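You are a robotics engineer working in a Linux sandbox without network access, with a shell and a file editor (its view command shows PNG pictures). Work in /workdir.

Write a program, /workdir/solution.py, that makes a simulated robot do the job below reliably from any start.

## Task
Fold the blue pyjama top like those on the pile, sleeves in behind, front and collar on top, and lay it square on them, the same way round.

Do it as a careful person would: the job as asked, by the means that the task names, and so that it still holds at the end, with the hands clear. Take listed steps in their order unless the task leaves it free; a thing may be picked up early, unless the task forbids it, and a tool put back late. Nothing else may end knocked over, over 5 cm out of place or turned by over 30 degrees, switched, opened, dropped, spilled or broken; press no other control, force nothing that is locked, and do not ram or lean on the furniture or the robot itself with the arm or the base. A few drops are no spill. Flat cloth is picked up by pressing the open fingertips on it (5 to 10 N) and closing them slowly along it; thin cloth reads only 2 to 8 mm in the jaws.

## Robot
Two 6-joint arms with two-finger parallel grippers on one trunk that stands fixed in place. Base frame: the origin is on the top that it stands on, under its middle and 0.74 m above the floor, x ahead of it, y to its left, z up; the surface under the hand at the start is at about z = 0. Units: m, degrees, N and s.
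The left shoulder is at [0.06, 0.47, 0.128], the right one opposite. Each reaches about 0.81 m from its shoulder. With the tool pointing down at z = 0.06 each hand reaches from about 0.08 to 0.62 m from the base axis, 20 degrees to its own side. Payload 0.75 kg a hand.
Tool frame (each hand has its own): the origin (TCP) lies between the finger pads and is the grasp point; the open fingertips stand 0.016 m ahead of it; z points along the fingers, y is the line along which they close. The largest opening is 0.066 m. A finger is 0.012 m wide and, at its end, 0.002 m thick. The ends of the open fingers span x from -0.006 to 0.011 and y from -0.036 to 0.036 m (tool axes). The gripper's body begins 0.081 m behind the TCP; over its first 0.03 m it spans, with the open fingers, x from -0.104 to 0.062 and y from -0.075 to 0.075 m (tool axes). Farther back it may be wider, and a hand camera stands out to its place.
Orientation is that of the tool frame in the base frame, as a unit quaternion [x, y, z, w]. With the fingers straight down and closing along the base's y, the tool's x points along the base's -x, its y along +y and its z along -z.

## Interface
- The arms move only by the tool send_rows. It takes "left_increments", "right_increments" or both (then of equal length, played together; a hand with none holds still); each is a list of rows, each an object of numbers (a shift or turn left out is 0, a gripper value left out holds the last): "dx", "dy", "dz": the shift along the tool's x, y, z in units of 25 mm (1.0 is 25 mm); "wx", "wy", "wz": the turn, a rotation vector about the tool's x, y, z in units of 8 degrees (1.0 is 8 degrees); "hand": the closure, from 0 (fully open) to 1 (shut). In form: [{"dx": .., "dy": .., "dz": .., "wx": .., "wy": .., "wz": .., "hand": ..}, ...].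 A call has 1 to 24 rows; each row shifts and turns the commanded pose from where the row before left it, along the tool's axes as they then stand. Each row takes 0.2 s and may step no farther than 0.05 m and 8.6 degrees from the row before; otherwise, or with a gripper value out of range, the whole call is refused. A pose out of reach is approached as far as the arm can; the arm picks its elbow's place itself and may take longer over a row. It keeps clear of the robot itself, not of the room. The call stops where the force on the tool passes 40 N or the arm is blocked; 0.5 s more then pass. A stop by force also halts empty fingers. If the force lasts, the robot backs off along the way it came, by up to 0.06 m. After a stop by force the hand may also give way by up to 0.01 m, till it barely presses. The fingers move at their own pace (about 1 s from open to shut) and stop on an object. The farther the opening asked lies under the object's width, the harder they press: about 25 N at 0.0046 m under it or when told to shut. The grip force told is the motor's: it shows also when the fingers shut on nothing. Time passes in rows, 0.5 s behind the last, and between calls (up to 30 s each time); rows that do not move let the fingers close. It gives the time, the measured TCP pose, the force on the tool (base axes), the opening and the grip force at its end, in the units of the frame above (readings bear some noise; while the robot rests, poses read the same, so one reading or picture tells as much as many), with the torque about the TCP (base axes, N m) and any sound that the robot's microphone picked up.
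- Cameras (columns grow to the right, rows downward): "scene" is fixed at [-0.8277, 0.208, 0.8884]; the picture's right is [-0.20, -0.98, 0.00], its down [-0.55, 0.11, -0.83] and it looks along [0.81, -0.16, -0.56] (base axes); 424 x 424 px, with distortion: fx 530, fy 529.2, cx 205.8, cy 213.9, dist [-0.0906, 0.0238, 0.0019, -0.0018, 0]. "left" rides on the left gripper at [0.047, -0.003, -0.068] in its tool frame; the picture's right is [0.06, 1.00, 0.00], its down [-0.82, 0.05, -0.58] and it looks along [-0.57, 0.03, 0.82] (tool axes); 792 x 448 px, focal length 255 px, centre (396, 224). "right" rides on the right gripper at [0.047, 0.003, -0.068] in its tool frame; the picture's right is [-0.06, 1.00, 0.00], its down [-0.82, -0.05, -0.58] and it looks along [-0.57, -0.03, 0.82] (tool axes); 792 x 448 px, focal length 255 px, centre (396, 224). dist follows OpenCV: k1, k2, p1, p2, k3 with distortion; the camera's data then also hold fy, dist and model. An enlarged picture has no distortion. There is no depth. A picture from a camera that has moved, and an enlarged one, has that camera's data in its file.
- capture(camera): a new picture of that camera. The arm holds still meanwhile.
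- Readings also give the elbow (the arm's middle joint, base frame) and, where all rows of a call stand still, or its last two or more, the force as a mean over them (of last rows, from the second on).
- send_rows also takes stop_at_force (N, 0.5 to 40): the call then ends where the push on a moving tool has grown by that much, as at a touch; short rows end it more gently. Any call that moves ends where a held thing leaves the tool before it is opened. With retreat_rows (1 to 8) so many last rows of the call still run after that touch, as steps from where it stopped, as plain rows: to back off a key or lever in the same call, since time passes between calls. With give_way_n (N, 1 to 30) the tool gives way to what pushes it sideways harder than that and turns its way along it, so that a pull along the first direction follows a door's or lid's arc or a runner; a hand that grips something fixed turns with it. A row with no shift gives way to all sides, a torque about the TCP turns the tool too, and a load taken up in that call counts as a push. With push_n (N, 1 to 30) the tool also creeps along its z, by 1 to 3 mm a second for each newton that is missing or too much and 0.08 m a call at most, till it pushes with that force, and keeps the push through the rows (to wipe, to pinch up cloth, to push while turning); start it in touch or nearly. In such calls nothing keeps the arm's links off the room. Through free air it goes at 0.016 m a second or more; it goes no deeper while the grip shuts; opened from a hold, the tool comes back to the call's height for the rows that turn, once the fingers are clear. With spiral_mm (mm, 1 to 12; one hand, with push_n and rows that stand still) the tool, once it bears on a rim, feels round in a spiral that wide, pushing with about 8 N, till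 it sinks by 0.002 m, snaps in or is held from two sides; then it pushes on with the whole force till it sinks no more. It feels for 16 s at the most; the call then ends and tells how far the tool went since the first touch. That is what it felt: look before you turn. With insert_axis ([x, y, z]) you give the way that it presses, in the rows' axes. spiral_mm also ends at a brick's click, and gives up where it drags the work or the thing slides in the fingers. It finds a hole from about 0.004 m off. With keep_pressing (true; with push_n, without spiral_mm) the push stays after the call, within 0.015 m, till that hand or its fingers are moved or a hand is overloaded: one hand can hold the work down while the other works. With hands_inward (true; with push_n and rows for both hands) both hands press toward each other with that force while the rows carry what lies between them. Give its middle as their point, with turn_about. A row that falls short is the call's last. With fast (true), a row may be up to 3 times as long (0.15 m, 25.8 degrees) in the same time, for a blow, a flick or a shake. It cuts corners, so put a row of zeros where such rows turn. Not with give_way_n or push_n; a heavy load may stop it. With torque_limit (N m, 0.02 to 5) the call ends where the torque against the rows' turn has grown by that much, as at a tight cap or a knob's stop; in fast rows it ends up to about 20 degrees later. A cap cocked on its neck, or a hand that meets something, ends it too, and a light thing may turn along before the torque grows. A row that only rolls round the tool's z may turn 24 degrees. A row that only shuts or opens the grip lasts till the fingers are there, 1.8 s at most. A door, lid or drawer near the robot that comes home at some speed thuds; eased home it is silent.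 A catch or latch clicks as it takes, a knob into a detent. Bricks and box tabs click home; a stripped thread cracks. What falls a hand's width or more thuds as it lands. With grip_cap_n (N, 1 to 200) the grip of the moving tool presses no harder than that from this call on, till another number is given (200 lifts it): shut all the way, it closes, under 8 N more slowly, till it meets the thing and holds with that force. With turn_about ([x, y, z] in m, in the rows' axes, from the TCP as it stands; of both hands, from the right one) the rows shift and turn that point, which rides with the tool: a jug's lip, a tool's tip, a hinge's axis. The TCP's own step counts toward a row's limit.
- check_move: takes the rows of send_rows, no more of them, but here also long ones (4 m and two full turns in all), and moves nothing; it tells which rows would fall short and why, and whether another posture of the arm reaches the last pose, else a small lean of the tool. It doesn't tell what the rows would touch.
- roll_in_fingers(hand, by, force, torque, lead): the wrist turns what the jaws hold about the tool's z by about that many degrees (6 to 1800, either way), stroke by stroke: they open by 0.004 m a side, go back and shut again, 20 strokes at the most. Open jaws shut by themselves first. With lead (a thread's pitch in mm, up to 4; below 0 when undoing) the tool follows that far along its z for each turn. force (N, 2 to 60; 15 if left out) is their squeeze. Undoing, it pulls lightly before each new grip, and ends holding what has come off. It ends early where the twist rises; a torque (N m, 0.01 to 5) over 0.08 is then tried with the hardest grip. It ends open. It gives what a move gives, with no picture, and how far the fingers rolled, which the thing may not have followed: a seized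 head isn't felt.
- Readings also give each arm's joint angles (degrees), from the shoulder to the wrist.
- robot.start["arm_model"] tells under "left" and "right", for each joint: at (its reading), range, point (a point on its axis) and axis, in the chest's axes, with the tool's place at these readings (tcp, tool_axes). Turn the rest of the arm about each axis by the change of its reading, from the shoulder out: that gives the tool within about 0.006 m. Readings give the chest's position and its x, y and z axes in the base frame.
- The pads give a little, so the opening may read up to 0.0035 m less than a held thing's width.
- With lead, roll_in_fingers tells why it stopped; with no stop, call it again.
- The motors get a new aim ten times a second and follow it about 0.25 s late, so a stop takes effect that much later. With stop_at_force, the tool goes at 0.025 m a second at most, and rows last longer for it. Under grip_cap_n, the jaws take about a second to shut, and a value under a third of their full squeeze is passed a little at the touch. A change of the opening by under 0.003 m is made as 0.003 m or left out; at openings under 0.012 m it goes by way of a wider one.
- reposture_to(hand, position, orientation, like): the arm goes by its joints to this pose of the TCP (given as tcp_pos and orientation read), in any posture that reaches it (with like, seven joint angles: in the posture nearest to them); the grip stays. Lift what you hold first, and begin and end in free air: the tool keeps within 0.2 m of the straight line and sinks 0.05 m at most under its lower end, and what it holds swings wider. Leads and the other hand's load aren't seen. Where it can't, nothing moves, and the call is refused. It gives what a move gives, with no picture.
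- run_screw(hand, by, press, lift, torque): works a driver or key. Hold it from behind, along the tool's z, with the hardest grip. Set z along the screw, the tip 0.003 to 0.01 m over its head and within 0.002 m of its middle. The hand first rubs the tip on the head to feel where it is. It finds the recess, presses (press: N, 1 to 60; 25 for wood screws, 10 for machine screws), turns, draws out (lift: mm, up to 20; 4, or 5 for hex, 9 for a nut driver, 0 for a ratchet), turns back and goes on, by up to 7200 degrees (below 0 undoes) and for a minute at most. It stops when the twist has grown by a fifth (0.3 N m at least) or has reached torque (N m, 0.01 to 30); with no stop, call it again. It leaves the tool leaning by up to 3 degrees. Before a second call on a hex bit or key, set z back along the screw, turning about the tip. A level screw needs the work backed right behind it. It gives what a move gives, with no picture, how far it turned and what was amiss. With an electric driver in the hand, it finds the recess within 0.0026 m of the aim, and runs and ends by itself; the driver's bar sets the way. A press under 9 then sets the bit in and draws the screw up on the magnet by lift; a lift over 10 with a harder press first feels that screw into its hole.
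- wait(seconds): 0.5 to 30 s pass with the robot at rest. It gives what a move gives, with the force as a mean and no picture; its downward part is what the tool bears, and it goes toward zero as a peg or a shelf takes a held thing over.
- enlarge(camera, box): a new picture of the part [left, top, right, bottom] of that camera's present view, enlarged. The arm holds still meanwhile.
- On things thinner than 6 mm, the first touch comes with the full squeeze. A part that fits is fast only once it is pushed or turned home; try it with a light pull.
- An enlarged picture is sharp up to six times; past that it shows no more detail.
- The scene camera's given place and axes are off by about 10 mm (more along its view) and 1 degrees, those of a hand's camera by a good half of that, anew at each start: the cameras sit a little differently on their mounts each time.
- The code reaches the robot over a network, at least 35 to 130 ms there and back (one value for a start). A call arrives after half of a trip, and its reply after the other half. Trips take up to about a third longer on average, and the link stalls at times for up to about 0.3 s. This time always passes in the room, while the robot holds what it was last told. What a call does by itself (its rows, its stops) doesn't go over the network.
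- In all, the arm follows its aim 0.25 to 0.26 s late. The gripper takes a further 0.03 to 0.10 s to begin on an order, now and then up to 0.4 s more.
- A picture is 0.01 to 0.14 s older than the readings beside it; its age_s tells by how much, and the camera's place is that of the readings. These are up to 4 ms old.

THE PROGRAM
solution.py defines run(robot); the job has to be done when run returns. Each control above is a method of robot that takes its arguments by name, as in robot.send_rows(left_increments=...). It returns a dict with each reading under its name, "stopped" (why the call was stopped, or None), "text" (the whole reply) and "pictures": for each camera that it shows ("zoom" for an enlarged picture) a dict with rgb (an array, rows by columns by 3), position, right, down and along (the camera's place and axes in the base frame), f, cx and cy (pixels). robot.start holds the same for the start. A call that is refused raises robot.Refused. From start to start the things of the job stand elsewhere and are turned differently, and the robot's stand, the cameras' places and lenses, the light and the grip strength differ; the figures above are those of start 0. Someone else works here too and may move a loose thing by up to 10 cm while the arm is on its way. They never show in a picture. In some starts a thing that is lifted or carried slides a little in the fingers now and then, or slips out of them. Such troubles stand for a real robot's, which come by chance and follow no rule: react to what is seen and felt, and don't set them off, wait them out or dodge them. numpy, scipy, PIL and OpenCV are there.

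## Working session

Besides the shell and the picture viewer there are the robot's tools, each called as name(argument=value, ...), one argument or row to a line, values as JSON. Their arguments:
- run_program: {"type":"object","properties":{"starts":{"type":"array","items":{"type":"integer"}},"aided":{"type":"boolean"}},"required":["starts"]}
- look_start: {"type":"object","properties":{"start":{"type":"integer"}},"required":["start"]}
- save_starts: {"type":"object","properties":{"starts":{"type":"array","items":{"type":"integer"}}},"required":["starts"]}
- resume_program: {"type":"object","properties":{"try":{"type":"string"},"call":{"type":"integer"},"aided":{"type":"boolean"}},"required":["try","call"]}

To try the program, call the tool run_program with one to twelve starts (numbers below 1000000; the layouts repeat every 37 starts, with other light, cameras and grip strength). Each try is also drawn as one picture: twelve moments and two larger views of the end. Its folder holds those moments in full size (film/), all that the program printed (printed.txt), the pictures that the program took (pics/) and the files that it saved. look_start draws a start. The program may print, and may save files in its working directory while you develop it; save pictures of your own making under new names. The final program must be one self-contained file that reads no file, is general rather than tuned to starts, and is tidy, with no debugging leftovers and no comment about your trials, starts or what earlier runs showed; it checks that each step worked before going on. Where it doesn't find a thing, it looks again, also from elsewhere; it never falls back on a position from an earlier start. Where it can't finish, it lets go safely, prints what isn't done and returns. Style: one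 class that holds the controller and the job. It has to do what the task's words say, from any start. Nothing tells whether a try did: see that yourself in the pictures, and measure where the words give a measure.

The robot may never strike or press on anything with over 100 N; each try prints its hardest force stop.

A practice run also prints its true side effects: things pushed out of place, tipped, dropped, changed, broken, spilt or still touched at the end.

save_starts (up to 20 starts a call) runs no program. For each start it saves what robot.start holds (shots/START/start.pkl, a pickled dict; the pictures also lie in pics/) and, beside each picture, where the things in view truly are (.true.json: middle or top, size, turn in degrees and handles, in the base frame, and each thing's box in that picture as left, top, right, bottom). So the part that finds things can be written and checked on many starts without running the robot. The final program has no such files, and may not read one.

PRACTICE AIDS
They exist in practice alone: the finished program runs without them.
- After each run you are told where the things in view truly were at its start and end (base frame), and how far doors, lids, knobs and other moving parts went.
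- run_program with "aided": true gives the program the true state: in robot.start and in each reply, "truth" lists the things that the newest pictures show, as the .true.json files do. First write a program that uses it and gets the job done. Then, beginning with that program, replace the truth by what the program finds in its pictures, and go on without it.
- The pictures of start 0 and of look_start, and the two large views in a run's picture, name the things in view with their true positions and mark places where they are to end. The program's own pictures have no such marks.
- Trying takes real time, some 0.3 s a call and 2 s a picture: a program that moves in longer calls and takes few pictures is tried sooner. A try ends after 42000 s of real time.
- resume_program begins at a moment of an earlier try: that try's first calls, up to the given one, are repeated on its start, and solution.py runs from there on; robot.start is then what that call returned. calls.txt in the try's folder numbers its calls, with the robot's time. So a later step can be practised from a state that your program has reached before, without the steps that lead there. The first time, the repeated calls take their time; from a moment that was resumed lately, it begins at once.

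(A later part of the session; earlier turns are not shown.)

```bash
cd /workdir && ls && ls src && wc -l src/*.py && cat build.sh && cat src/a_head.py
```

```text
__pycache__
build.sh
old
pics
runs
shots
solution.py
src
src_017
start0
tools
v
a_head.py
b_ctrl.py
c1_push.py
c2_spread.py
c3_fold.py
dev.py
e10.py
e11.py
e12.py
e13.py
e14.py
e15.py
e4.py
e5.py
e6.py
e7.py
e8.py
e9.py
   410 src/a_head.py
   487 src/b_ctrl.py
   114 src/c1_push.py
   106 src/c2_spread.py
   111 src/c3_fold.py
   157 src/dev.py
    27 src/e10.py
     8 src/e11.py
    26 src/e12.py
    27 src/e13.py
    12 src/e14.py
    26 src/e15.py
    22 src/e4.py
    27 src/e5.py
    90 src/e6.py
   112 src/e7.py
    69 src/e8.py
    31 src/e9.py
  1862 total
#!/bin/bash
# build.sh EXPERIMENT : development build
cd /workdir; cat src/a_head.py src/b_ctrl.py src/c[0-9]_*.py src/dev.py src/$1.py > solution.py; cp solution.py tools/sol.py; python3 -m py_compile solution.py && date
"""Fold the blue pyjama top and lay it on the pile."""
import itertools

import cv2
import numpy as np
from scipy import ndimage
from scipy.optimize import least_squares
from scipy.spatial.transform import Rotation
from scipy.stats import theilslopes

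SIDES = ("left", "right")
SIGN = {"left": 1, "right": -1}
OTHER = {"left": "right", "right": "left"}
UP = np.array([0.0, 0.0, 1.0])

# The arm: shoulder, links, joint limits, and the fingers in the tool frame.
SHOULDER = {hand: np.array([0.06, 0.47 * SIGN[hand], 0.128]) for hand in SIDES}
UPPER_ARM, FOREARM, HAND = np.array([0.06, 0.0, 0.3]), 0.3, 0.2
JOINT_MIN = np.array([-165.0, -96.0, 28.0, -115.0, 12.0, -162.0])
JOINT_MAX = np.array([165.0, 64.0, 168.0, 115.0, 117.0, 162.0])
FLANGE_TO_TOOL = np.array([[0.0, 0.0, 1.0], [0.0, 1.0, 0.0], [-1.0, 0.0, 0.0]])
FINGER_TIPS = np.array([[0.0063, -0.0347, 0.02], [0.0063, 0.0347, 0.02]])
TIP = 0.016

# The hand as balls (x, y, z in the tool frame, radius), and what stands round it (radius, height).
HAND_BALLS = np.array(
    [[x, side * y, z, radius] for side in (1, -1) for x, y, z, radius in (
        (0.004, 0.039, -0.002, 0.008), (-0.003, 0.049, -0.046, 0.011), (-0.007, 0.07, -0.088, 0.012),
        (-0.098, 0.015, -0.113, 0.014), (0.0, 0.04, -0.105, 0.018))]
    + [[0.053, 0, -0.086, 0.009], [0, 0, -0.03, 0.01], [-0.055, 0, -0.12, 0.015], [0, 0, -0.159, 0.041],
       [0, 0, -0.203, 0.028]])
BALL_RADII = np.r_[HAND_BALLS[:, 3], np.full(6, 0.04)]
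ARM_BASE, POST_FOOT = (0.117, 0.096), (0.055, 0.072)
WORK_DEPTH = 0.56

# The pile: half its side and its height. Pushed this far off its middle, it slides along these curves (1/m).
HALF, HALF_SEEN, PILE_TOP = 0.1, 0.092, 0.05
PUSH_OFFSETS, PUSH_CURVES = np.array([-0.054, -0.04, 0.0, 0.04, 0.054]), np.array([-6.5, -3.5, 0.0, 3.5, 6.5])
PUSH_LEVEL = 0.01
PUSH_STYLES = [(hand, style) for style in ((30, 0), (30, 180), (18, 0), (18, 180)) for hand in SIDES]

# The print on a folded top: x across it, y toward the collar, z above the table.
STARS = np.array([[-0.0094, -0.0209, 0.0492], [0.0398, -0.0552, 0.0513], [-0.0565, -0.0582, 0.0493],
                  [-0.0616, -0.0008, 0.0421], [0.0437, 0.0009, 0.0421]])

# The blue top: half its span when it is held out by the cuffs, and how far its collar lies beyond the big star.
HALF_SPAN, COLLAR = 0.347, 0.12

# Where it is pinched (beyond the big star, off its middle line): beside the collar, and on the fold along its side.
NECK_PINCH, SIDE_PINCH, FOLD_MARGIN = (0.077, 0.088), (0.075, 0.11), 0.018

# What the jaws read with any cloth in them, and with all layers of the doubled top.
HELD, ALL_LAYERS = 0.0012, 0.0028
NECK_OPENINGS, NECK_FORCE, LINE_OPENINGS = (0.031, 0.034, 0.038), 4.0, (0.045, 0.052, 0.06)

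# The way on which the top is laid out from its cuffs: distance from its hem, and height.
SPREAD_WAY = [(-0.02, 0.36), (0.0, 0.31), (0.11, 0.18), (0.235, 0.09)]

# The way on which it is lifted by its side: the share of its turn to the pile's heading, its offset and its height.
RISE = [(0, 0.11, 0.08), (0, 0.09, 0.22), (0.25, 0.06, 0.32), (0.5, 0.04, 0.41), (0.75, 0.02, 0.5), (1, 0.0, 0.58)]

# The way on which it is laid on the pile in pleats: across the pile, toward its collar, above its top, and how much
# higher and farther across than the collar's end the folded end is held.
HANG = [(0.0, 0.15, 0.545, 0.02, 0.0), (0.005, 0.1, 0.545, 0.02, 0.0)]
PLEATS = [[(0.01, 0.1, 0.515, 0.02, 0.0), (0.09, 0.09, 0.415, 0.02, 0.0)],
          [(-0.04, 0.05, 0.29, 0.02, -0.005), (-0.132, 0.025, 0.215, 0.02, -0.015)],
          [(-0.1, 0.018, 0.205, 0.02, -0.012), (-0.022, 0.008, 0.175, 0.012, -0.006)],
          [(0.048, 0.0, 0.115, 0.005, 0.0), (0.083, 0.0, 0.06, 0.0, 0.0), (0.092, 0.0, 0.04, 0.0, 0.0)]]
SWEEP, TUCK_DEPTH, TUCK_LEAN = 0.015, 0.012, 40

# The map of the table: its columns run along x and its rows along y.
CELL, MAP_CORNER, MAP_SHAPE = 0.002, np.array([-0.2, -0.7]), (700, 450)
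MAP = np.stack(np.meshgrid(np.arange(MAP_SHAPE[1]), np.arange(MAP_SHAPE[0])), -1) * CELL + MAP_CORNER

# Spread of the joints' zero errors (degrees) and of the camera's seat (mm, degrees).
ERROR_SPREAD = np.array([1.5, 1.0, 1.2, 2.5, 2.5, 2.5, 4.0, 4.0, 4.0, 0.6, 0.6, 0.6])


class GiveUp(Exception):
    """A step cannot be done."""


def closure_for(opening):
    return 1 - opening / 0.066


def unit(v):
    v = np.asarray(v, float)
    return v / np.linalg.norm(v)


def angle_of(x, y):
    return np.degrees(np.arctan2(y, x))


def heading(v):
    return angle_of(v[..., 0], v[..., 1])


def direction(angle):
    return np.stack([np.cos(np.radians(angle)), np.sin(np.radians(angle))], -1)


def wrap(angle):
    return (angle + 180.0) % 360.0 - 180.0


def at(xy, z):
    """Points of the plane, given a third value."""
    return np.stack(np.broadcast_arrays(xy[..., 0], xy[..., 1], z), -1)


def rot(axis, angle):
    """Rotation by so many degrees about axis 0, 1 or 2."""
    c, s = np.cos(np.radians(angle)), np.sin(np.radians(angle))
    i, j = (axis + 1) % 3, (axis + 2) % 3
    m = np.zeros(np.shape(angle) + (3, 3))
    m[..., axis, axis], m[..., i, i], m[..., i, j], m[..., j, i], m[..., j, j] = 1.0, c, -s, s, c
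    return m


def tool(yaw, lean=0.0, roll=0.0):
    """Fingers down, leaning toward the heading yaw and closing across it, then rolled."""
    return rot(2, yaw) @ rot(1, 180.0 - lean) @ rot(2, -roll)


def touching(xy, axes, z=0.0):
    """The pose at which the fingertips stand on the level z at xy."""
    drop = -TIP * axes[..., 2, 2] + np.maximum(0.006 * axes[..., 2, 0], -0.011 * axes[..., 2, 0])
    return at(xy - TIP * axes[..., :2, 2], z + drop), axes


def forward(hand, q):
    """TCP position and tool axes for six joint angles."""
    s = -SIGN[hand]
    upper = rot(2, s * q[..., 0]) @ rot(1, q[..., 1])
    fore = upper @ rot(1, q[..., 2] - 90.0)
    flange = fore @ rot(0, s * q[..., 3]) @ rot(1, q[..., 4]) @ rot(0, s * q[..., 5])
    return SHOULDER[hand] + upper @ UPPER_ARM + FOREARM * fore[..., 0] + HAND * flange[..., 0], flange @ FLANGE_TO_TOOL


def inverse(hand, p, axes):
    """Elbow-up joint angles for TCP poses; not a number beyond the arm's length."""
    s, upper = -SIGN[hand], np.linalg.norm(UPPER_ARM)
    wrist = p - HAND * axes[..., 2] - SHOULDER[hand]
    out, span = np.hypot(wrist[..., 0], wrist[..., 1]), np.linalg.norm(wrist, axis=-1)
    span = np.where((span > 0.06) & (span < upper + FOREARM), span, np.nan)
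    rise = np.arctan2(wrist[..., 2], out) + np.arccos((upper ** 2 + span ** 2 - FOREARM ** 2) / (2 * upper * span))
    shoulder = 90.0 - np.degrees(rise + np.arctan2(UPPER_ARM[0], UPPER_ARM[2]))
    dip = -angle_of(out - upper * np.cos(rise), wrist[..., 2] - upper * np.sin(rise))
    m = np.swapaxes(rot(2, heading(wrist)) @ rot(1, dip), -1, -2) @ axes @ FLANGE_TO_TOOL.T
    return np.stack([s * heading(wrist), shoulder, dip - shoulder + 90.0, s * angle_of(-m[..., 2, 0], m[..., 1, 0]),
                     np.degrees(np.arccos(np.clip(m[..., 0, 0], -1, 1))), s * angle_of(m[..., 0, 2], m[..., 0, 1])], -1)


def arm_balls(hand, p, axes):
    """Centres of the balls that cover hand and forearm, and the upper arm's direction."""
    q = inverse(hand, p, axes)
    upper = rot(2, -SIGN[hand] * q[..., 0]) @ rot(1, q[..., 1])
    wrist, elbow = (p - HAND * axes[..., 2])[..., None, :], (SHOULDER[hand] + upper @ UPPER_ARM)[..., None, :]
    centres = [p[..., None, :] + HAND_BALLS[:, :3] @ np.swapaxes(axes, -1, -2),
               wrist + np.linspace(0, 1, 7)[1:, None] * (elbow - wrist)]
    return np.concatenate(centres, -2), upper[..., 2]


def clearance(hand, p, axes):
    """Room between the arm and its own base, its upper arm and the post."""
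    centres, upper = arm_balls(hand, p, axes)

    def from_drum(xy, radius, height):
        return np.maximum(np.linalg.norm(centres[..., :2] - xy, axis=-1) - radius, centres[..., 2] - height)

    offset = centres - SHOULDER[hand]
    along = np.clip((offset * upper[..., None, :]).sum(-1), 0.0, 0.3)[..., None] * upper[..., None, :]
    own = np.minimum(from_drum(SHOULDER[hand][:2], *ARM_BASE), np.linalg.norm(offset - along, axis=-1) - 0.057)
    own[..., len(HAND_BALLS):] = np.inf
    pole = np.hypot(centres[..., 0] - 0.033 + 0.34 * centres[..., 2], centres[..., 1]) - 0.023
    return (np.minimum(np.minimum(own, pole), from_drum(0.0, *POST_FOOT)) - BALL_RADII).min(-1)


def separation(left, right):
    """Room between the two arms in these poses."""
    a, b = arm_balls("left", *left)[0], arm_balls("right", *right)[0]
    gaps = np.linalg.norm(a[..., :, None, :] - b[..., None, :, :], axis=-1) - BALL_RADII[:, None] - BALL_RADII
    return gaps.min((-1, -2))


def reaches(hand, p, axes, room=0.012):
    """Whether the arm takes these poses with its joints off their limits and with room to spare."""
    q = inverse(hand, p, axes)
    front = (arm_balls(hand, p, axes)[0][..., 0] + BALL_RADII).max(-1)
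    return ((q > JOINT_MIN) & (q < JOINT_MAX)).all(-1) & (clearance(hand, p, axes) > room) & (front < WORK_DEPTH)


def pushed(pile, side, curve, length):
    """A pile's pose (x, y, yaw) after a push along an arc, and the pose of the fingertips behind it."""
    turn = np.degrees(curve * length)
    start = pile[..., 2] + 90.0 * side
    centre = pile[..., :2] + (length * np.sinc(turn / 360))[..., None] * direction(start + turn / 2)
    aside = np.interp(curve, PUSH_CURVES, PUSH_OFFSETS)[..., None]
    tips = centre - HALF * direction(start + turn) + aside * direction(start + turn - 90)
    return at(centre, pile[..., 2] + turn), at(tips, start + turn)


def pushing_pose(tips, style, z=PUSH_LEVEL):
    return touching(tips[..., :2], tool(tips[..., 2], *style), z)


def pose_miss(pile, goal):
    """How far piles are from a pose, with 4 degrees counted as a centimetre."""
    return np.hypot(np.linalg.norm(pile[..., :2] - goal[:2], axis=-1), wrap(pile[..., 2] - goal[2]) / 400)


def project(view, points):
    """Pixels and depths of points of the base frame."""
    v = (np.asarray(points) - view["origin"]) @ view["axes"]
    return view["centre"] + view["f"] * v[..., :2] / np.maximum(v[..., 2:], 1e-3), v[..., 2]


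def on_plane(view, pixels, z=0.0):
    """Where the rays of pixels meet the level z."""
    xy = (np.asarray(pixels, float) - view["centre"]) / view["f"]
    rays = np.concatenate([xy, np.ones_like(xy[..., :1])], -1) @ view["axes"].T
    return view["origin"] + rays * (z - view["origin"][2]) / np.minimum(rays[..., 2:], -1e-3)


def fit_rigid(model, seen):
    """Turn (degrees) and shift that lay model points on seen points, in the plane."""
    a, b = model - model.mean(0), seen - seen.mean(0)
    angle = angle_of((a * b).sum(), (a[:, 0] * b[:, 1] - a[:, 1] * b[:, 0]).sum())
    return angle, seen.mean(0) - rot(2, angle)[:2, :2] @ model.mean(0)


def largest_blob(mask):
    labels, count = ndimage.label(mask, np.ones((3, 3)))
    return labels == 1 + np.argmax(np.bincount(labels.ravel())[1:]) if count else mask


def disc(radius):
    return cv2.getStructuringElement(cv2.MORPH_ELLIPSE, (2 * radius + 1, 2 * radius + 1))


def opened(mask, radius):
    return cv2.morphologyEx(mask.astype(np.uint8), cv2.MORPH_OPEN, disc(radius)) > 0


def closed(mask, radius):
    return cv2.morphologyEx(mask.astype(np.uint8), cv2.MORPH_CLOSE, disc(radius)) > 0


def grown(mask, radius):
    return cv2.dilate(mask.astype(np.uint8), disc(radius)) > 0


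def colours(view):
    """The picture's channels, smoothed and scaled so that the table is white."""
    rgb = cv2.GaussianBlur(view["rgb"].astype(np.float32), (0, 0), 0.9) / view["white"]
    return rgb[..., 0], rgb[..., 1], rgb[..., 2]


def solid(mask):
    """A mask of cloth on the map with its specks dropped and its print filled in."""
    return ndimage.binary_fill_holes(closed(opened(mask, 1), 9))


def pink_mask(channels):
    """The pink cloth, told by its want of green, which is the same in warm and in cold light."""
    r, g, b = (np.log(channel + 0.02) for channel in channels)
    want = (r + b) / 2 - g
    return opened((want > 0.085) & (want < 0.38) & (r > b - 0.03) & (channels[0] > 0.12), 1)


def blue_mask(rgb):
    """The blue cloth in a picture whose colours are scaled so that the table is white."""
    r, g, b = np.moveaxis(cv2.GaussianBlur(rgb, (0, 0), 0.7), -1, 0)
    return (b - r > 0.055 + 0.14 * b) & (g - r > 0.33 * (b - r)) & (b > g)


def green_mask(rgb):
    r, g, b = np.moveaxis(cv2.GaussianBlur(rgb, (0, 0), 0.7), -1, 0)
    return opened((g > 1.15 * r + 0.01) & (g > 1.08 * b + 0.01), 1)


def print_blobs(view, cloth):
    """Middles and areas of the light patches that the cloth's mask encloses."""
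    red = colours(view)[0] + colours(view)[1]
    labels, count = ndimage.label(ndimage.binary_fill_holes(cloth) & ~cloth)
    blobs = []
    for index in range(1, count + 1):
        hole = labels == index
        if hole.sum() < 6:
            continue
        near = grown(hole, 2)
        ground, light = np.median(red[grown(hole, 4) & ~near]), np.percentile(red[hole], 90)
        if light > 1.15 * ground and np.percentile(red[near], 3) > 0.6 * ground:
            weight = np.clip(((red - ground) / (light - ground) - 0.2) / 0.6, 0, 1) * near
            blobs.append((*ndimage.center_of_mass(weight)[::-1], weight.sum()))
    return np.array(sorted(blobs, key=lambda blob: -blob[2])[:8]).reshape(-1, 3)


def match_stars(view, cloth, z):
    """Which stars of the print show at which pixels, or None."""
    blobs = print_blobs(view, cloth)
    if len(blobs) < 4:
        return None
    seen, model, best = on_plane(view, blobs[:, :2], z)[:, :2], STARS[:, :2], None
    for big, other, star in itertools.product(range(2), range(len(seen)), range(1, 5)):
        if other == big:
            continue
        got = complex(*(seen[other] - seen[big])) / complex(*(model[star] - model[0]))
        if not 0.7 < abs(got) < 1.4:
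            continue
        laid = (model - model[0]) @ np.array([[got.real, got.imag], [-got.imag, got.real]]) + seen[big]
        gaps = np.linalg.norm(laid[:, None] - seen[None], axis=2)
        cost = np.minimum(gaps.min(1), 0.018).sum() + 0.02 * big
        stars = np.flatnonzero(gaps.min(1) < 0.018)
        if len(stars) >= 4 and (best is None or cost < best[0]):
            best = (cost, stars, blobs[gaps.argmin(1)[stars], :2])
    return best and best[1:]


def finger_tips(brightest):
    """Pixels of the open fingers' upper corners, from each pixel's greatest brightness so far."""
    labels, _ = ndimage.label(opened(brightest[:300] < 0.55, 1))
    tips = []
    for side, column in ((1, 190), (-1, 600)):
        rows, cols = np.nonzero(labels == np.bincount(labels[200:260, column], minlength=2)[1:].argmax() + 1)
        if not len(rows):
            return None
        corner = np.argmax(side * cols - 1.5 * rows)
        tips.append([cols[corner], rows[corner]])
    tips = np.array(tips, float)
    return tips if (np.abs(tips - [[303, 175], [489, 175]]) < 45).all() else None


def to_cell(xy):
    """Column and row in the map of the table."""
    return (np.asarray(xy)[..., :2] - MAP_CORNER) / CELL


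def on_map(image, xy):
    """The values of a map at spots of the table."""
    column, row = np.moveaxis(np.rint(to_cell(xy)).astype(int), -1, 0)
    return image[row.clip(0, MAP_SHAPE[0] - 1), column.clip(0, MAP_SHAPE[1] - 1)]


def far_edge(mosaic):
    """The x at which the table ends, or as far as the hands may go."""
    logs = np.log(cv2.GaussianBlur(mosaic, (0, 0), 1.0) + 0.02)
    logs[ndimage.minimum_filter(mosaic.min(2), 5) < 0.25] = np.nan
    features = np.dstack([logs[..., 0] - logs[..., 2], 0.4 * logs[..., 1]])[np.abs(MAP[:, 0, 1]) < 0.4]
    step = np.linalg.norm(features[:, 6:] - features[:, :-6], axis=2)
    share = ndimage.maximum_filter1d(step > 0.045, 9, axis=1).sum(0) / np.isfinite(step).sum(0).clip(150)
    edges = MAP[0, 3:-3, 0][(share > 0.7) & (MAP[0, 3:-3, 0] > 0.3)]
    return min(edges[0] + 0.008, WORK_DEPTH) if len(edges) else WORK_DEPTH


def fit_square(inside, shown, expected):
    """The pose (x, y, yaw) of a square of the pile's size that best covers a mask of the map."""
    evidence = np.where(shown, np.where(inside, 1, -1), 0).astype(np.float32)
    near = np.linalg.norm(MAP - expected[:2], axis=2) < 0.16
    offsets = np.stack(np.meshgrid(*[np.arange(-80, 81)] * 2), -1) * CELL
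    offers = []
    for yaw in expected[2] + np.arange(-44, 45, 2):
        beyond = np.abs(offsets @ rot(2, yaw)[:2, :2]).max(-1) - HALF_SEEN
        score = near * cv2.filter2D(evidence, -1, np.clip(0.5 - beyond / 0.03, 0, 1).astype(np.float32))
        offers.append((score.max() * (CELL / HALF_SEEN / 2) ** 2, *MAP[np.unravel_index(score.argmax(), MAP_SHAPE)], yaw))
    return np.array(max(offers)[1:]) if max(offers)[0] > 0.45 else None


def farthest_spots(mask):
    """Two spots just inside the ends of a mask's longest chord, the left one first."""
    cells = MAP[mask]
    rim = cv2.convexHull(cells.astype(np.float32))[:, 0]
    spans = np.linalg.norm(rim[:, None] - rim, axis=2)
    ends = rim[list(np.unravel_index(spans.argmax(), spans.shape))]
    return [cells[np.linalg.norm(cells - end, axis=1) < 0.026].mean(0) for end in ends[np.argsort(-ends[:, 1])]]


def extent(cells, axis, where):
    """From where to where along an axis cells lie, on the line at which the other coordinate has a value."""
    on_line = cells[np.abs(cells[:, 1 - axis] - where) < 0.003, axis]
    return (on_line.min(), on_line.max()) if len(on_line) else (0.0, 0.0)


def measure_top(cloth, mosaic, toward):
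    """The measures of the top if it lies flat and doubled over, its print up and its collar about toward; else None.

    Its origin is the middle of the fold; from there its axes run to the hem and across.
    """
    star = largest_blob(opened(cloth & ~blue_mask(mosaic) & (mosaic[..., 0] > 0.45), 1))
    if star.sum() * CELL ** 2 < 0.0004:
        return None
    star, across = MAP[star].mean(0), np.linspace(-0.11, 0.11, 23)
    axes = rot(2, heading(toward))[:2, :2]
    edges = np.array([extent((MAP[cloth] - star) @ axes, 0, v) for v in across])
    slopes, offsets = np.transpose([theilslopes(edge, across)[:2] for edge in edges.T])
    waves = np.percentile(np.abs(edges - offsets - across[:, None] * slopes), 80, axis=0)
    axes = axes @ rot(2, -np.degrees(np.arctan(slopes[0])))[:2, :2]
    top = dict(origin=star + offsets[0] * axes[:, 0], axes=axes, length=offsets[1] - offsets[0], star=-offsets[0])
    flat = waves.max() < 0.012 and abs(slopes[1] - slopes[0]) < 0.2
    return top if flat and 0.18 < top["length"] < 0.27 and 0.04 < top["star"] < 0.11 else None


def side_profile(cells, side):
    """Along one side of the top on the pile: the places, how far out it reaches at each, and where its edge lies."""
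    cells = cells @ rot(2, 90 * side)[:2, :2]
    places = np.linspace(-0.1, 0.1, 51)
    reach = np.array([extent(cells, 0, place)[1] for place in places])
    return places, reach, np.percentile(reach[np.abs(places) < 0.075], 40)
```

```bash
cd /workdir && cat src/b_ctrl.py
```

```text
class Folder:
    """The arms' controller and the folding job."""

    def __init__(self, robot):
        self.robot = robot
        self.state = robot.start
        self.errors = {hand: np.zeros(12) for hand in SIDES}
        self.command = {hand: self.read_pose(hand) for hand in SIDES}
        self.seat = {}
        for hand in SIDES:
            p, axes = self.command[hand]
            picture = robot.start["pictures"][hand]
            self.seat[hand] = (axes.T @ (picture["position"] - p), axes.T @ self.camera_axes(picture))
        self.white = {hand: None for hand in SIDES}
        self.brightest = {hand: np.zeros((448, 792), np.float32) for hand in SIDES}
        self.pile = None  # x, y and yaw of the pile as last seen
        self.pile_home = None  # where the pile belongs
        self.sights = []  # for each place at which the pile has stood, the sights of its print
        self.side = 1  # the sign of y on the pile's side of the table
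        self.edge = WORK_DEPTH  # x of the table's far edge
        self.cloth = np.zeros(MAP_SHAPE, bool)  # the cells that the blue top covered at the last look
        self.push_table = None  # see push_styles

    # ------------------------------------------------------------------- poses

    def read_pose(self, hand):
        return (np.array(self.state[hand + "_tcp_pos"], float),
                Rotation.from_quat(self.state[hand + "_orientation"]).as_matrix())

    def true_joints(self, hand, pose):
        q = inverse(hand, *pose)
        if np.isnan(q).any():
            q = np.array(self.state[hand + "_joint angles"])[[0, 1, 3, 4, 5, 6]]
        return q + self.errors[hand][:6]

    def pose(self, hand):
        """Where the hand truly is."""
        return forward(hand, self.true_joints(hand, self.read_pose(hand)))

    def aim(self, hand):
        """Where the hand is told to be, in true terms."""
        return forward(hand, self.true_joints(hand, self.command[hand]))

    def gap(self, hand):
        return self.state[hand + "_finger_gap"]

    @staticmethod
    def cheapest(hand, p, axes, cost):
        """Of many poses, the one of least cost that the arm reaches."""
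        p, axes = np.broadcast_to(p, axes.shape[:-1]).reshape(-1, 3), axes.reshape(-1, 3, 3)
        cost = np.where(reaches(hand, p, axes), np.ravel(cost), np.inf)
        if not np.isfinite(cost).any():
            raise GiveUp(f"the {hand} hand cannot reach {p[0].round(2)}")
        return p[cost.argmin()], axes[cost.argmin()]

    def nearest(self, hand, p, axes):
        """The pose, leant over as little as the arm demands."""
        tilt, swing = np.meshgrid(np.arange(0, 112, 2.0), np.arange(-180, 180, 30.0))
        toward = rot(2, heading(p - SHOULDER[hand]) + swing)
        turned = toward @ rot(1, -tilt) @ np.swapaxes(toward, -1, -2) @ axes
        return self.cheapest(hand, p, turned, tilt * (1 + 0.3 * np.abs(np.sin(np.radians(swing)))))

    def facing(self, hand, p, lean=0.0):
        """A pose in the arm's own plane that leans outward by about lean."""
        return self.nearest(hand, np.asarray(p, float), tool(heading(p - SHOULDER[hand]), lean))

    def home(self, hand):
        return self.facing(hand, [0.30, 0.36 * SIGN[hand], 0.32])

    def aside(self, hand):
        return self.facing(hand, [0.33, 0.52 * SIGN[hand], 0.36], 20)

    def lifted(self, hands, height):
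        return {hand: self.nearest(hand, self.aim(hand)[0] + height * UP, self.aim(hand)[1]) for hand in hands}

    def fingertip_pose(self, hand, place, along, lean, play):
        """A pose with the fingertips at a place that leans along a heading and closes across it, give or take play."""
        yaw, tilt, roll = np.meshgrid(np.arange(-play, play + 1, 10.0), np.arange(-40, 41, 5.0), [0, 180])
        p, axes = touching(place[:2], tool(along + yaw, tilt, roll), place[2])
        cost = np.abs(tilt - lean) + 0.5 * np.abs(yaw) + 0.15 * np.abs(inverse(hand, p, axes)[..., 5])
        return self.cheapest(hand, p, axes, np.where(reaches(hand, p + 0.07 * UP, axes), cost, np.inf))

    @staticmethod
    def pair(offers):
        """Of each hand's offers (positions, axes, costs), the cheapest two that are in reach and clear of each other."""
        poses, costs = {}, {}
        for hand, (p, axes, cost) in offers.items():
            lowest = (arm_balls(hand, p, axes)[0][..., 2] - BALL_RADII).min(-1)
            cost = cost + 8 * (45 - inverse(hand, p, axes)[:, 2]).clip(0) ** 2
            order = np.argsort(cost)
            order = order[(reaches(hand, p, axes) & (lowest > np.minimum(p[:, 2] - 0.03, 0.12)))[order]]
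            order = np.r_[order[:30], order[30:430:8]]
            poses[hand], costs[hand] = (p[order], axes[order]), cost[order]
        room = separation([part[:, None] for part in poses["left"]], poses["right"])
        total = np.where(room > 0.022, costs["left"][:, None] + costs["right"], np.inf)
        if not np.isfinite(total).any():
            raise GiveUp("the hands cannot reach there together")
        chosen = np.unravel_index(total.argmin(), total.shape)
        return {hand: (poses[hand][0][index], poses[hand][1][index]) for hand, index in zip(SIDES, chosen)}

    def carrying(self, points, along, before):
        """Poses that hold cloth at two points with the jaws across a heading, upright and like those before."""
        tilt, swing, yaw = (a.ravel() for a in np.meshgrid(np.arange(0, 111, 5.0), np.arange(0, 360, 15.0), [-16, 0, 16]))
        tilt, swing, yaw = (a[(tilt > 0) | (swing == 0)] for a in (tilt, swing, yaw))
        axes = rot(2, along + swing) @ rot(1, -tilt) @ rot(2, -swing) @ tool(yaw)
        cost = tilt ** 2 * (1 + 0.5 * np.sin(np.radians(swing)) ** 2) + 3 * yaw ** 2
        turn = {hand: np.degrees(Rotation.from_matrix(before[hand][1].T @ axes).magnitude()) for hand in SIDES}
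        return self.pair({hand: (points[hand] - 0.008 * axes[..., 2], axes, cost + 0.5 * turn[hand] ** 2) for hand in SIDES})

    # ------------------------------------------------------------------ motion

    def play(self, paths, grip=None, **options):
        """Send each hand through its true poses, one a row. Tells whether it got there."""
        rows = {hand: [forward(hand, inverse(hand, *pose) - self.errors[hand][:6]) for pose in path]
                for hand, path in paths.items()}
        if any(np.isnan(p).any() for hand in rows for p, _ in rows[hand]):
            raise GiveUp("a hand's way leaves its reach")
        count = len(next(iter(rows.values())))
        closure = [None] * count if grip is None else np.broadcast_to(grip, count)
        for first in range(0, count, 24):
            increments = {hand + "_increments": [self.row(hand, pose, shut) for pose, shut in
                                                 zip(rows[hand][first:first + 24], closure[first:])] for hand in rows}
            self.state = self.robot.send_rows(**increments, **options)
            if not self.follow(paths):
                return False
        return True

    def row(self, hand, pose, closure):
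        p, axes = self.command[hand]
        shift = axes.T @ (pose[0] - p) / 0.025
        turn = Rotation.from_matrix(axes.T @ pose[1]).as_rotvec(degrees=True) / 8
        self.command[hand] = pose
        row = dict(zip(("dx", "dy", "dz", "wx", "wy", "wz"), map(float, (*shift, *turn))))
        return row if closure is None else dict(row, hand=float(closure))

    def follow(self, hands):
        """Take over the measured pose as the command where the robot has done so."""
        astray = any(np.linalg.norm(self.read_pose(hand)[0] - self.command[hand][0]) > 0.045 for hand in hands)
        if self.state["stopped"] or astray or "measured one" in self.state["text"]:
            for hand in hands:
                self.command[hand] = self.read_pose(hand)
            return False
        return True

    @staticmethod
    def swinging(hand, start, end):
        """A curve (from 0..1 to poses) on which the joints turn evenly."""
        qa, qb = inverse(hand, *start), inverse(hand, *end)
        return lambda t: forward(hand, qa + t[:, None] * (qb - qa))

    def straight(self, hand, start, end):
        """A curve on which the TCP keeps to a line."""
        spin = Rotation.from_matrix(start[1].T @ end[1]).as_rotvec()

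        def curve(t):
            axes = start[1] @ Rotation.from_rotvec(t[:, None] * spin).as_matrix()
            if np.linalg.norm(spin) > np.radians(75):
                axes = self.swinging(hand, start, end)(t)[1]
            return start[0] + t[:, None] * (end[0] - start[0]), axes
        return curve

    def route(self, goals, shape, step, turn):
        """Rows through successive goals ({hand: pose}), none longer than step and turn."""
        now = {hand: self.aim(hand) for hand in SIDES if any(hand in goal for goal in goals)}
        paths = {hand: [] for hand in now}
        fine = np.linspace(0, 1, 25)
        for goal in goals:
            curves = {hand: shape(hand, now[hand], goal.get(hand, now[hand])) for hand in now}
            effort = np.full(len(fine) - 1, 1e-9)
            for p, axes in (curve(fine) for curve in curves.values()):
                angle = np.degrees(Rotation.from_matrix(np.swapaxes(axes[:-1], 1, 2) @ axes[1:]).magnitude())
                effort = np.max([effort, np.linalg.norm(np.diff(p, axis=0), axis=1) / step, angle / turn], axis=0)
            total = np.r_[0, np.cumsum(effort)]
            times = np.interp(np.linspace(0, total[-1], int(np.ceil(total[-1])) + 1)[1:], total, fine)
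            for hand in now:
                paths[hand] += zip(*curves[hand](times))
                now[hand] = paths[hand][-1]
        return paths

    def move(self, *goals, step=0.04, grip=None):
        return self.play(self.route(goals, self.straight, step, 7.5), grip)

    def is_free(self, paths):
        """Whether ways keep off the robot, off each other and above the things on the table."""
        poses = {hand: [np.array(part) for part in zip(self.aim(hand), *paths.get(hand, []))] for hand in SIDES}
        rooms = [separation(poses["left"], poses["right"]) - 0.03]
        for hand in paths:
            centres = arm_balls(hand, *poses[hand])[0]
            rooms += [clearance(hand, *poses[hand]) - 0.012, (centres[..., 2] - BALL_RADII).min(-1) - 0.125,
                      WORK_DEPTH - (centres[..., 0] + BALL_RADII).max(-1)]
        return all(room.min() > min(0, room[0], room[-1]) - 0.008 for room in rooms) and rooms[0][-1] > -0.02

    def travel(self, goal, grip=None):
        """Go quickly through free air: at once, one hand after the other, or by way of home."""
        for _ in range(3):
            singles = [{hand: pose} for hand, pose in goal.items()]
            homes = {hand: self.home(hand) for hand in SIDES}
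            for stages, shape in itertools.product(([goal], singles, singles[::-1], [homes, goal]),
                                                   (self.swinging, self.straight)):
                paths = self.route(stages, shape, 0.08, 17.0)
                if self.is_free(paths):
                    break
            else:
                paths = self.route([homes, goal], self.swinging, 0.08, 17.0)
            if self.play({hand: path + path[-1:] for hand, path in paths.items()}, grip, fast=True):
                return
        raise GiveUp("the arms are blocked")

    def hold_still(self, hands, closure, **options):
        return self.play({hand: [self.aim(hand)] * len(closure) for hand in hands}, closure, **options)

    def press(self, hands, closure, force):
        """Push the fingertips down while the jaws take the given closures."""
        before = {hand: self.command[hand] for hand in hands}
        if self.hold_still(hands, closure, push_n=force):
            for hand, (p, axes) in before.items():
                self.command[hand] = (p + axes[:, 2] * ((self.read_pose(hand)[0] - p) @ axes[:, 2] + 0.008), axes)

    def holding(self):
        return all(self.gap(hand) > HELD for hand in SIDES)

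    def pinch(self, poses, openings, nudges, force=6.0, least=HELD):
        """Press on the poses and gather cloth. Tells whether both hands hold enough.

        A hand that does not tries again from the next opening, with its spot moved by its nudge.
        """
        hands = list(poses)
        self.travel({hand: self.nearest(hand, p + 0.1 * UP, axes) for hand, (p, axes) in poses.items()},
                    closure_for(openings[0]))
        for attempt, opening in enumerate(openings):
            start = closure_for(opening)
            if attempt:
                self.hold_still(hands, [start])
            spots = {hand: poses[hand][0] + at(attempt * nudges[hand], 0.0) for hand in hands}
            self.move({hand: self.nearest(hand, spots[hand] + 0.022 * UP, poses[hand][1]) for hand in hands}, step=0.03)
            lag = {hand: (spots[hand] - self.pose(hand)[0]).clip(-0.008, 0.008) for hand in hands}
            self.move({hand: self.nearest(hand, spots[hand] + at(lag[hand], 0.002), poses[hand][1]) for hand in hands})
            self.press(hands, np.r_[np.full(4, start), np.linspace(start, 1, 2 + int(opening / 0.025))[1:]], force)
            if any(self.gap(hand) > 0.012 for hand in hands):
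                self.hold_still(hands, [1.0, 1.0])
            hands = [hand for hand in hands if self.gap(hand) < least]
            if not hands:
                break
        return not hands

    def release(self, opening, rise=0.09):
        self.hold_still(SIDES, np.full(2, closure_for(opening)))
        self.move(self.lifted(SIDES, rise))

    # ----------------------------------------------------------------- cameras

    @staticmethod
    def camera_axes(picture):
        return Rotation.from_matrix(np.c_[picture["right"], picture["down"], picture["along"]]).as_matrix()

    def camera(self, hand, q, errors):
        """True place and axes of a hand's camera for joint readings q."""
        p, axes = forward(hand, q + errors[:6])
        place, turn = self.seat[hand]
        return p + axes @ (place + errors[6:9] / 1000), axes @ turn @ Rotation.from_rotvec(errors[9:], True).as_matrix()

    def look(self, hand, box=None):
        """A picture of a hand's camera, whole or a box enlarged, with the camera's true pose."""
        if box is None:
            picture = self.robot.capture(camera=hand)["pictures"][hand]
        else:
            picture = self.robot.enlarge(camera=hand, box=box)["pictures"]["zoom"]
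        axes = self.camera_axes(picture) @ self.seat[hand][1].T
        q = self.true_joints(hand, (picture["position"] - axes @ self.seat[hand][0], axes)) - self.errors[hand][:6]
        view = dict(hand=hand, q=q, rgb=picture["rgb"], f=picture["f"],
                    centre=np.array([picture["cx"], picture["cy"]]) - 0.5)
        view["origin"], view["axes"] = self.camera(hand, q, self.errors[hand])
        view["white"] = self.table_colour(view)
        return view

    def settle_at(self, poses):
        self.travel(poses, 0.0)
        self.state = self.robot.wait(seconds=0.5)

    def table_colour(self, view):
        """The bare table's colour in a picture; its last known colour if too little of it shows."""
        rows, cols = np.mgrid[2:view["rgb"].shape[0]:4, 2:view["rgb"].shape[1]:4]
        spots = on_plane(view, np.stack([cols, rows], -1))
        rgb = view["rgb"][rows, cols].astype(np.float32) + 1
        known = self.white[view["hand"]]
        tint = rgb / (1.0 if known is None else known / known.max())
        grey = tint.max(-1) < (1.35 if known is None else 1.15) * tint.min(-1)
        grey &= (np.abs(spots[..., 0] - 0.18) < 0.18) & (np.abs(spots[..., 1]) < 0.6)
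        grey &= rgb.mean(-1) > 0.5 * np.percentile(rgb.mean(-1), 90)
        if grey.sum() > 500:
            self.white[view["hand"]] = np.median(rgb[grey], axis=0)
        elif known is None:
            return np.percentile(rgb, 85, axis=(0, 1)).astype(np.float32)
        return self.white[view["hand"]]

    @staticmethod
    def box_around(pixels, margin):
        """The smallest box of the picture's shape that holds the pixels."""
        low, high = np.min(pixels, 0) - margin, np.max(pixels, 0) + margin
        size = np.array([792, 448]) * np.clip(((high - low) / [792, 448]).max(), 0.2, 1.0)
        corner = np.clip((low + high - size) / 2, 0, [792, 448] - size)
        return [int(round(v)) for v in (*corner, *(corner + size))]

    def poses_that_show(self, hand, place, radius):
        """Joint angles, drawn at random, at which the camera sees a disc on the table clear of the fingers."""
        random = np.random.default_rng(0)
        p = random.uniform([0.12, -0.16, 0.16], [0.44, 0.62, 0.44], (30000, 3)) * [1, SIGN[hand], 1]
        axes = tool(heading(p - SHOULDER[hand]) + random.uniform(-60, 60, len(p)), random.uniform(-35, 45, len(p)),
                    random.uniform(-120, 120, len(p)))
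        rim = place + at(radius * direction(np.arange(0, 360, 90)), 0.0)
        eye = p + axes @ self.seat[hand][0]
        seen = (rim - eye[:, None]) @ axes @ self.seat[hand][1]
        u, v = np.moveaxis(seen[..., :2] / np.maximum(seen[..., 2:], 1e-3), -1, 0)
        shows = ((np.abs(u) < 1.2) & (v > -0.82) & ((v < -0.25) | (np.abs(u) < 0.4 + 0.3 * v)) & (v < 0.6)).all(-1)
        shows &= (eye - place)[:, 2] > 0.5 * np.linalg.norm(eye - place, axis=1)
        p, axes = p[shows], axes[shows]
        q = inverse(hand, p, axes)
        easy = (q[:, 4] > 20) & (np.abs(q[:, 3]) < 60) & (np.abs(q[:, 5]) < 130) & ((p - HAND * axes[..., 2])[:, 0] > 0.15)
        return q[easy & reaches(hand, p, axes, 0.04)]

    # ------------------------------------------------------------- calibration

    def sight_pile(self, hand):
        """Picture the pile. Gives its rough place and, if they show, its stars' pixels."""
        view = self.look(hand)
        self.brightest[hand] = np.maximum(self.brightest[hand], sum(colours(view)) / 3)
        pink = largest_blob(closed(pink_mask(colours(view)), 2))
        if pink.sum() < 250:
            return None, None
        pixels = np.argwhere(pink)[:, ::-1]
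        place = on_plane(view, pixels, 0.045).mean(0)
        view = self.look(hand, self.box_around(pixels, 8))
        match = match_stars(view, largest_blob(pink_mask(colours(view))), 0.048)
        if match is None:
            return place, None
        return place, dict(view, rgb=None, stars=match[0], pixels=match[1])

    def find_pile(self):
        """Search the table with both cameras for the pile."""
        for x, y, yaw in ((0.30, 0.34, -10), (0.20, 0.25, -20), (0.40, 0.45, 0), (0.32, 0.15, -60)):
            self.travel({hand: (np.array([x, y * SIGN[hand], 0.33]), tool(yaw * SIGN[hand], -2)) for hand in SIDES}, 0)
            places = [self.sight_pile(hand)[0] for hand in SIDES]
            places = [place for place in places if place is not None]
            if places:
                return max(places, key=lambda place: abs(place[1]))
        raise GiveUp("no pile is in sight")

    @staticmethod
    def star_points(pile):
        return STARS @ rot(2, pile[2]).T + [pile[0], pile[1], 0.0]

    def star_rays(self, hand, q, errors, points):
        origin, axes = self.camera(hand, q, errors)
        v = (points - origin) @ axes
        return v[:, :2] / v[:, 2:]

    def telling_poses(self, hand, place, count, batch):
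        """Poses, out of a batch of those that show the pile, that together tell most about the arm's errors."""
        points = self.star_points([place[0], place[1], 0.0])
        offers = []
        for q in self.poses_that_show(hand, place, 0.1)[batch::3][:100]:
            base = self.star_rays(hand, q, np.zeros(12), points)
            slope = [self.star_rays(hand, q, 0.01 * e * ERROR_SPREAD, points) - base for e in np.eye(12)]
            slope += [self.star_rays(hand, q, np.zeros(12), points + 0.001 * e) - base for e in np.eye(3)[:2]]
            slope = np.array(slope).reshape(14, -1) / 0.01 / 0.003
            offers.append((q, slope @ slope.T))
        chosen, knowledge = [], np.eye(14)
        while offers and len(chosen) < count:
            q, gain = offers.pop(int(np.argmax([np.linalg.slogdet(knowledge + gain)[1] for _, gain in offers])))
            chosen.append(q)
            knowledge = knowledge + gain
        ordered = [inverse(hand, *self.aim(hand))]
        while chosen:
            ordered.append(chosen.pop(int(np.argmin([np.abs(q - ordered[-1]).max() for q in chosen]))))
        return [forward(hand, q) for q in ordered[1:]]

    def fit_errors(self):
        """Fit both arms' errors and the pile's poses to all sights. Gives the latest sights' misses in degrees."""
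        tips = {hand: finger_tips(self.brightest[hand]) for hand in SIDES}
        x = np.zeros(24)
        for first, *_ in self.sights:
            yaw, shift = fit_rigid(STARS[first["stars"], :2], on_plane(first, first["pixels"], 0.048)[:, :2])
            x = np.r_[x, shift, yaw]

        def misses(x):
            errors = dict(zip(SIDES, x[:24].reshape(2, 12)))
            return [self.star_rays(s["hand"], s["q"], errors[s["hand"]], self.star_points(pile)[s["stars"]])
                    - (s["pixels"] - s["centre"]) / s["f"]
                    for pile, sights in zip(x[24:].reshape(-1, 3), self.sights) for s in sights]

        def residuals(x):
            parts = [miss.ravel() / 0.003 for miss in misses(x)] + [x[:24] / np.tile(ERROR_SPREAD, 2)]
            for hand, errors in zip(SIDES, x[:24].reshape(2, 12)):
                if tips[hand] is not None:
                    place, turn = self.seat[hand]
                    v = (FINGER_TIPS - place - errors[6:9] / 1000) @ turn
                    v = v @ Rotation.from_rotvec(errors[9:], True).as_matrix()
                    seen = (tips[hand] - [395.5, 223.5]) / 255.3
                    parts.append((v[:, :2] / v[:, 2:] - seen).ravel() / 0.006)
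            return np.concatenate(parts)

        for loss in ("linear", "soft_l1"):
            x = least_squares(residuals, x, loss=loss, f_scale=2.0, x_scale="jac", max_nfev=30).x
        self.errors = dict(zip(SIDES, x[:24].reshape(2, 12)))
        self.pile_home, self.pile = x[24:27], x[-3:]
        return np.array([np.degrees(np.abs(miss).mean()) for miss in misses(x)[-len(self.sights[-1]):]])

    def gather_sights(self, place, sights):
        """Look at the print on the pile from many poses of each arm."""
        for hand in sorted(SIDES, key=lambda hand: -SIGN[hand] * place[1]):
            self.travel({OTHER[hand]: self.aside(OTHER[hand]), hand: self.home(hand)})
            for batch, count in enumerate((7, 3, 3)):
                for pose in self.telling_poses(hand, place, count, batch):
                    self.settle_at({hand: pose})
                    sights += filter(None, self.sight_pile(hand)[1:])
                if sights:
                    self.fit_errors()
                    place = at(self.pile, 0.045)
                if sum(sight["hand"] == hand for sight in sights) >= 6:
                    break

    def calibrate(self):
        """Learn where hands, cameras and the pile truly are, from the pile where it now stands."""
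        before = self.errors
        for attempt in range(3):
            place = at(self.pile, 0.045) if self.sights and not attempt else self.find_pile()
            sights = []
            self.sights.append(sights)
            self.gather_sights(place, sights)
            if sights:
                good = [sight for sight, miss in zip(sights, self.fit_errors()) if miss < 0.3]
                if len(good) >= len(sights) - 2 and all(sum(s["hand"] == hand for s in good) >= 3 for hand in SIDES):
                    sights[:] = good
                    self.fit_errors()
                    return
            self.sights.pop()
            self.errors = before
        raise GiveUp("the cameras cannot be calibrated on the pile")

    # ------------------------------------------------------ the table from above

    def from_above(self, view, z):
        """A picture laid onto the map of the table: its colours, and where it shows anything."""
        pixels, depth = project(view, at(MAP, z))
        pixels = pixels.astype(np.float32)
        rgb = cv2.remap(view["rgb"].astype(np.float32) / view["white"], pixels, None, cv2.INTER_LINEAR)
        free = (~grown(self.brightest[view["hand"]] < 0.55, 4)).astype(np.uint8)
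        shown = cv2.remap(free, pixels, None, cv2.INTER_NEAREST) > 0
        return rgb, shown & (depth > 0.05) & (pixels > 1).all(-1) & (pixels < [790, 446]).all(-1)

    def overlook(self, hand, spot):
        """A pose whose camera sees a band along x through the spot, clear of the fingers."""
        tilt, height, back = np.meshgrid(np.arange(-4, 56, 4), np.arange(0.32, 0.53, 0.03), [0.0, 0.04, 0.08, 0.12])
        axes = tool(-90 * SIGN[hand], tilt)
        ray = axes @ rot(1, -8) @ UP
        p = at(spot + back[..., None] * unit([0.28, 0.25 * SIGN[hand]] - spot), 0.0)
        p = p + ray * (height / ray[..., 2])[..., None] - axes @ self.seat[hand][0]
        return self.cheapest(hand, p, axes, np.abs(tilt) - 120 * height + 500 * back)

    def survey(self, centre):
        """The table from above around a spot, each cell from its steepest view. Notes where the blue top lies."""
        steepest, mosaic = np.zeros(MAP_SHAPE), np.zeros(MAP_SHAPE + (3,), np.float32)
        bare = np.zeros(MAP_SHAPE, bool)
        for inner in SIDES:
            offsets = {hand: SIGN[hand] * (0.08 if hand == inner else 0.31) for hand in SIDES}
            self.settle_at({hand: self.overlook(hand, centre + np.array([0.0, offsets[hand]])) for hand in SIDES})
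            for hand in SIDES:
                view = self.look(hand)
                rgb, shown = self.from_above(view, 0.004)
                steep = shown * view["origin"][2] / np.linalg.norm(MAP - view["origin"][:2], axis=2).clip(0.05)
                steep[grown(opened((rgb.max(2) < 0.3) & ~blue_mask(rgb), 4), 3)] *= 0.01
                mosaic[steep > steepest] = rgb[steep > steepest]
                steepest = np.maximum(steepest, steep)
                bare |= (steep > 1.2) & (rgb.min(2) > 0.4) & ~grown(solid(blue_mask(rgb) | ~shown), 2)
        self.cloth = largest_blob(opened(solid(blue_mask(mosaic)) & ~bare, 2))
        return mosaic

    def overhead(self, hand, place, height):
        """A pose whose camera looks down on a place from straight above, or nearly, between the open fingers."""
        yaw, tilt, far = np.meshgrid(np.arange(0, 360, 15.0), np.arange(0, 40, 3.0), height + np.array([0, -0.03, -0.06]))
        toward = rot(2, heading(place - SHOULDER[hand]))
        axes = toward @ rot(1, -tilt) @ toward.T @ tool(yaw, 16)
        p = place - far[..., None] * (axes @ rot(1, -16) @ UP) - axes @ self.seat[hand][0]
        q = inverse(hand, p, axes)
        return self.cheapest(hand, p, axes, tilt - 150 * far + 0.04 * (np.abs(q[..., 3]) + np.abs(q[..., 5])))
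```

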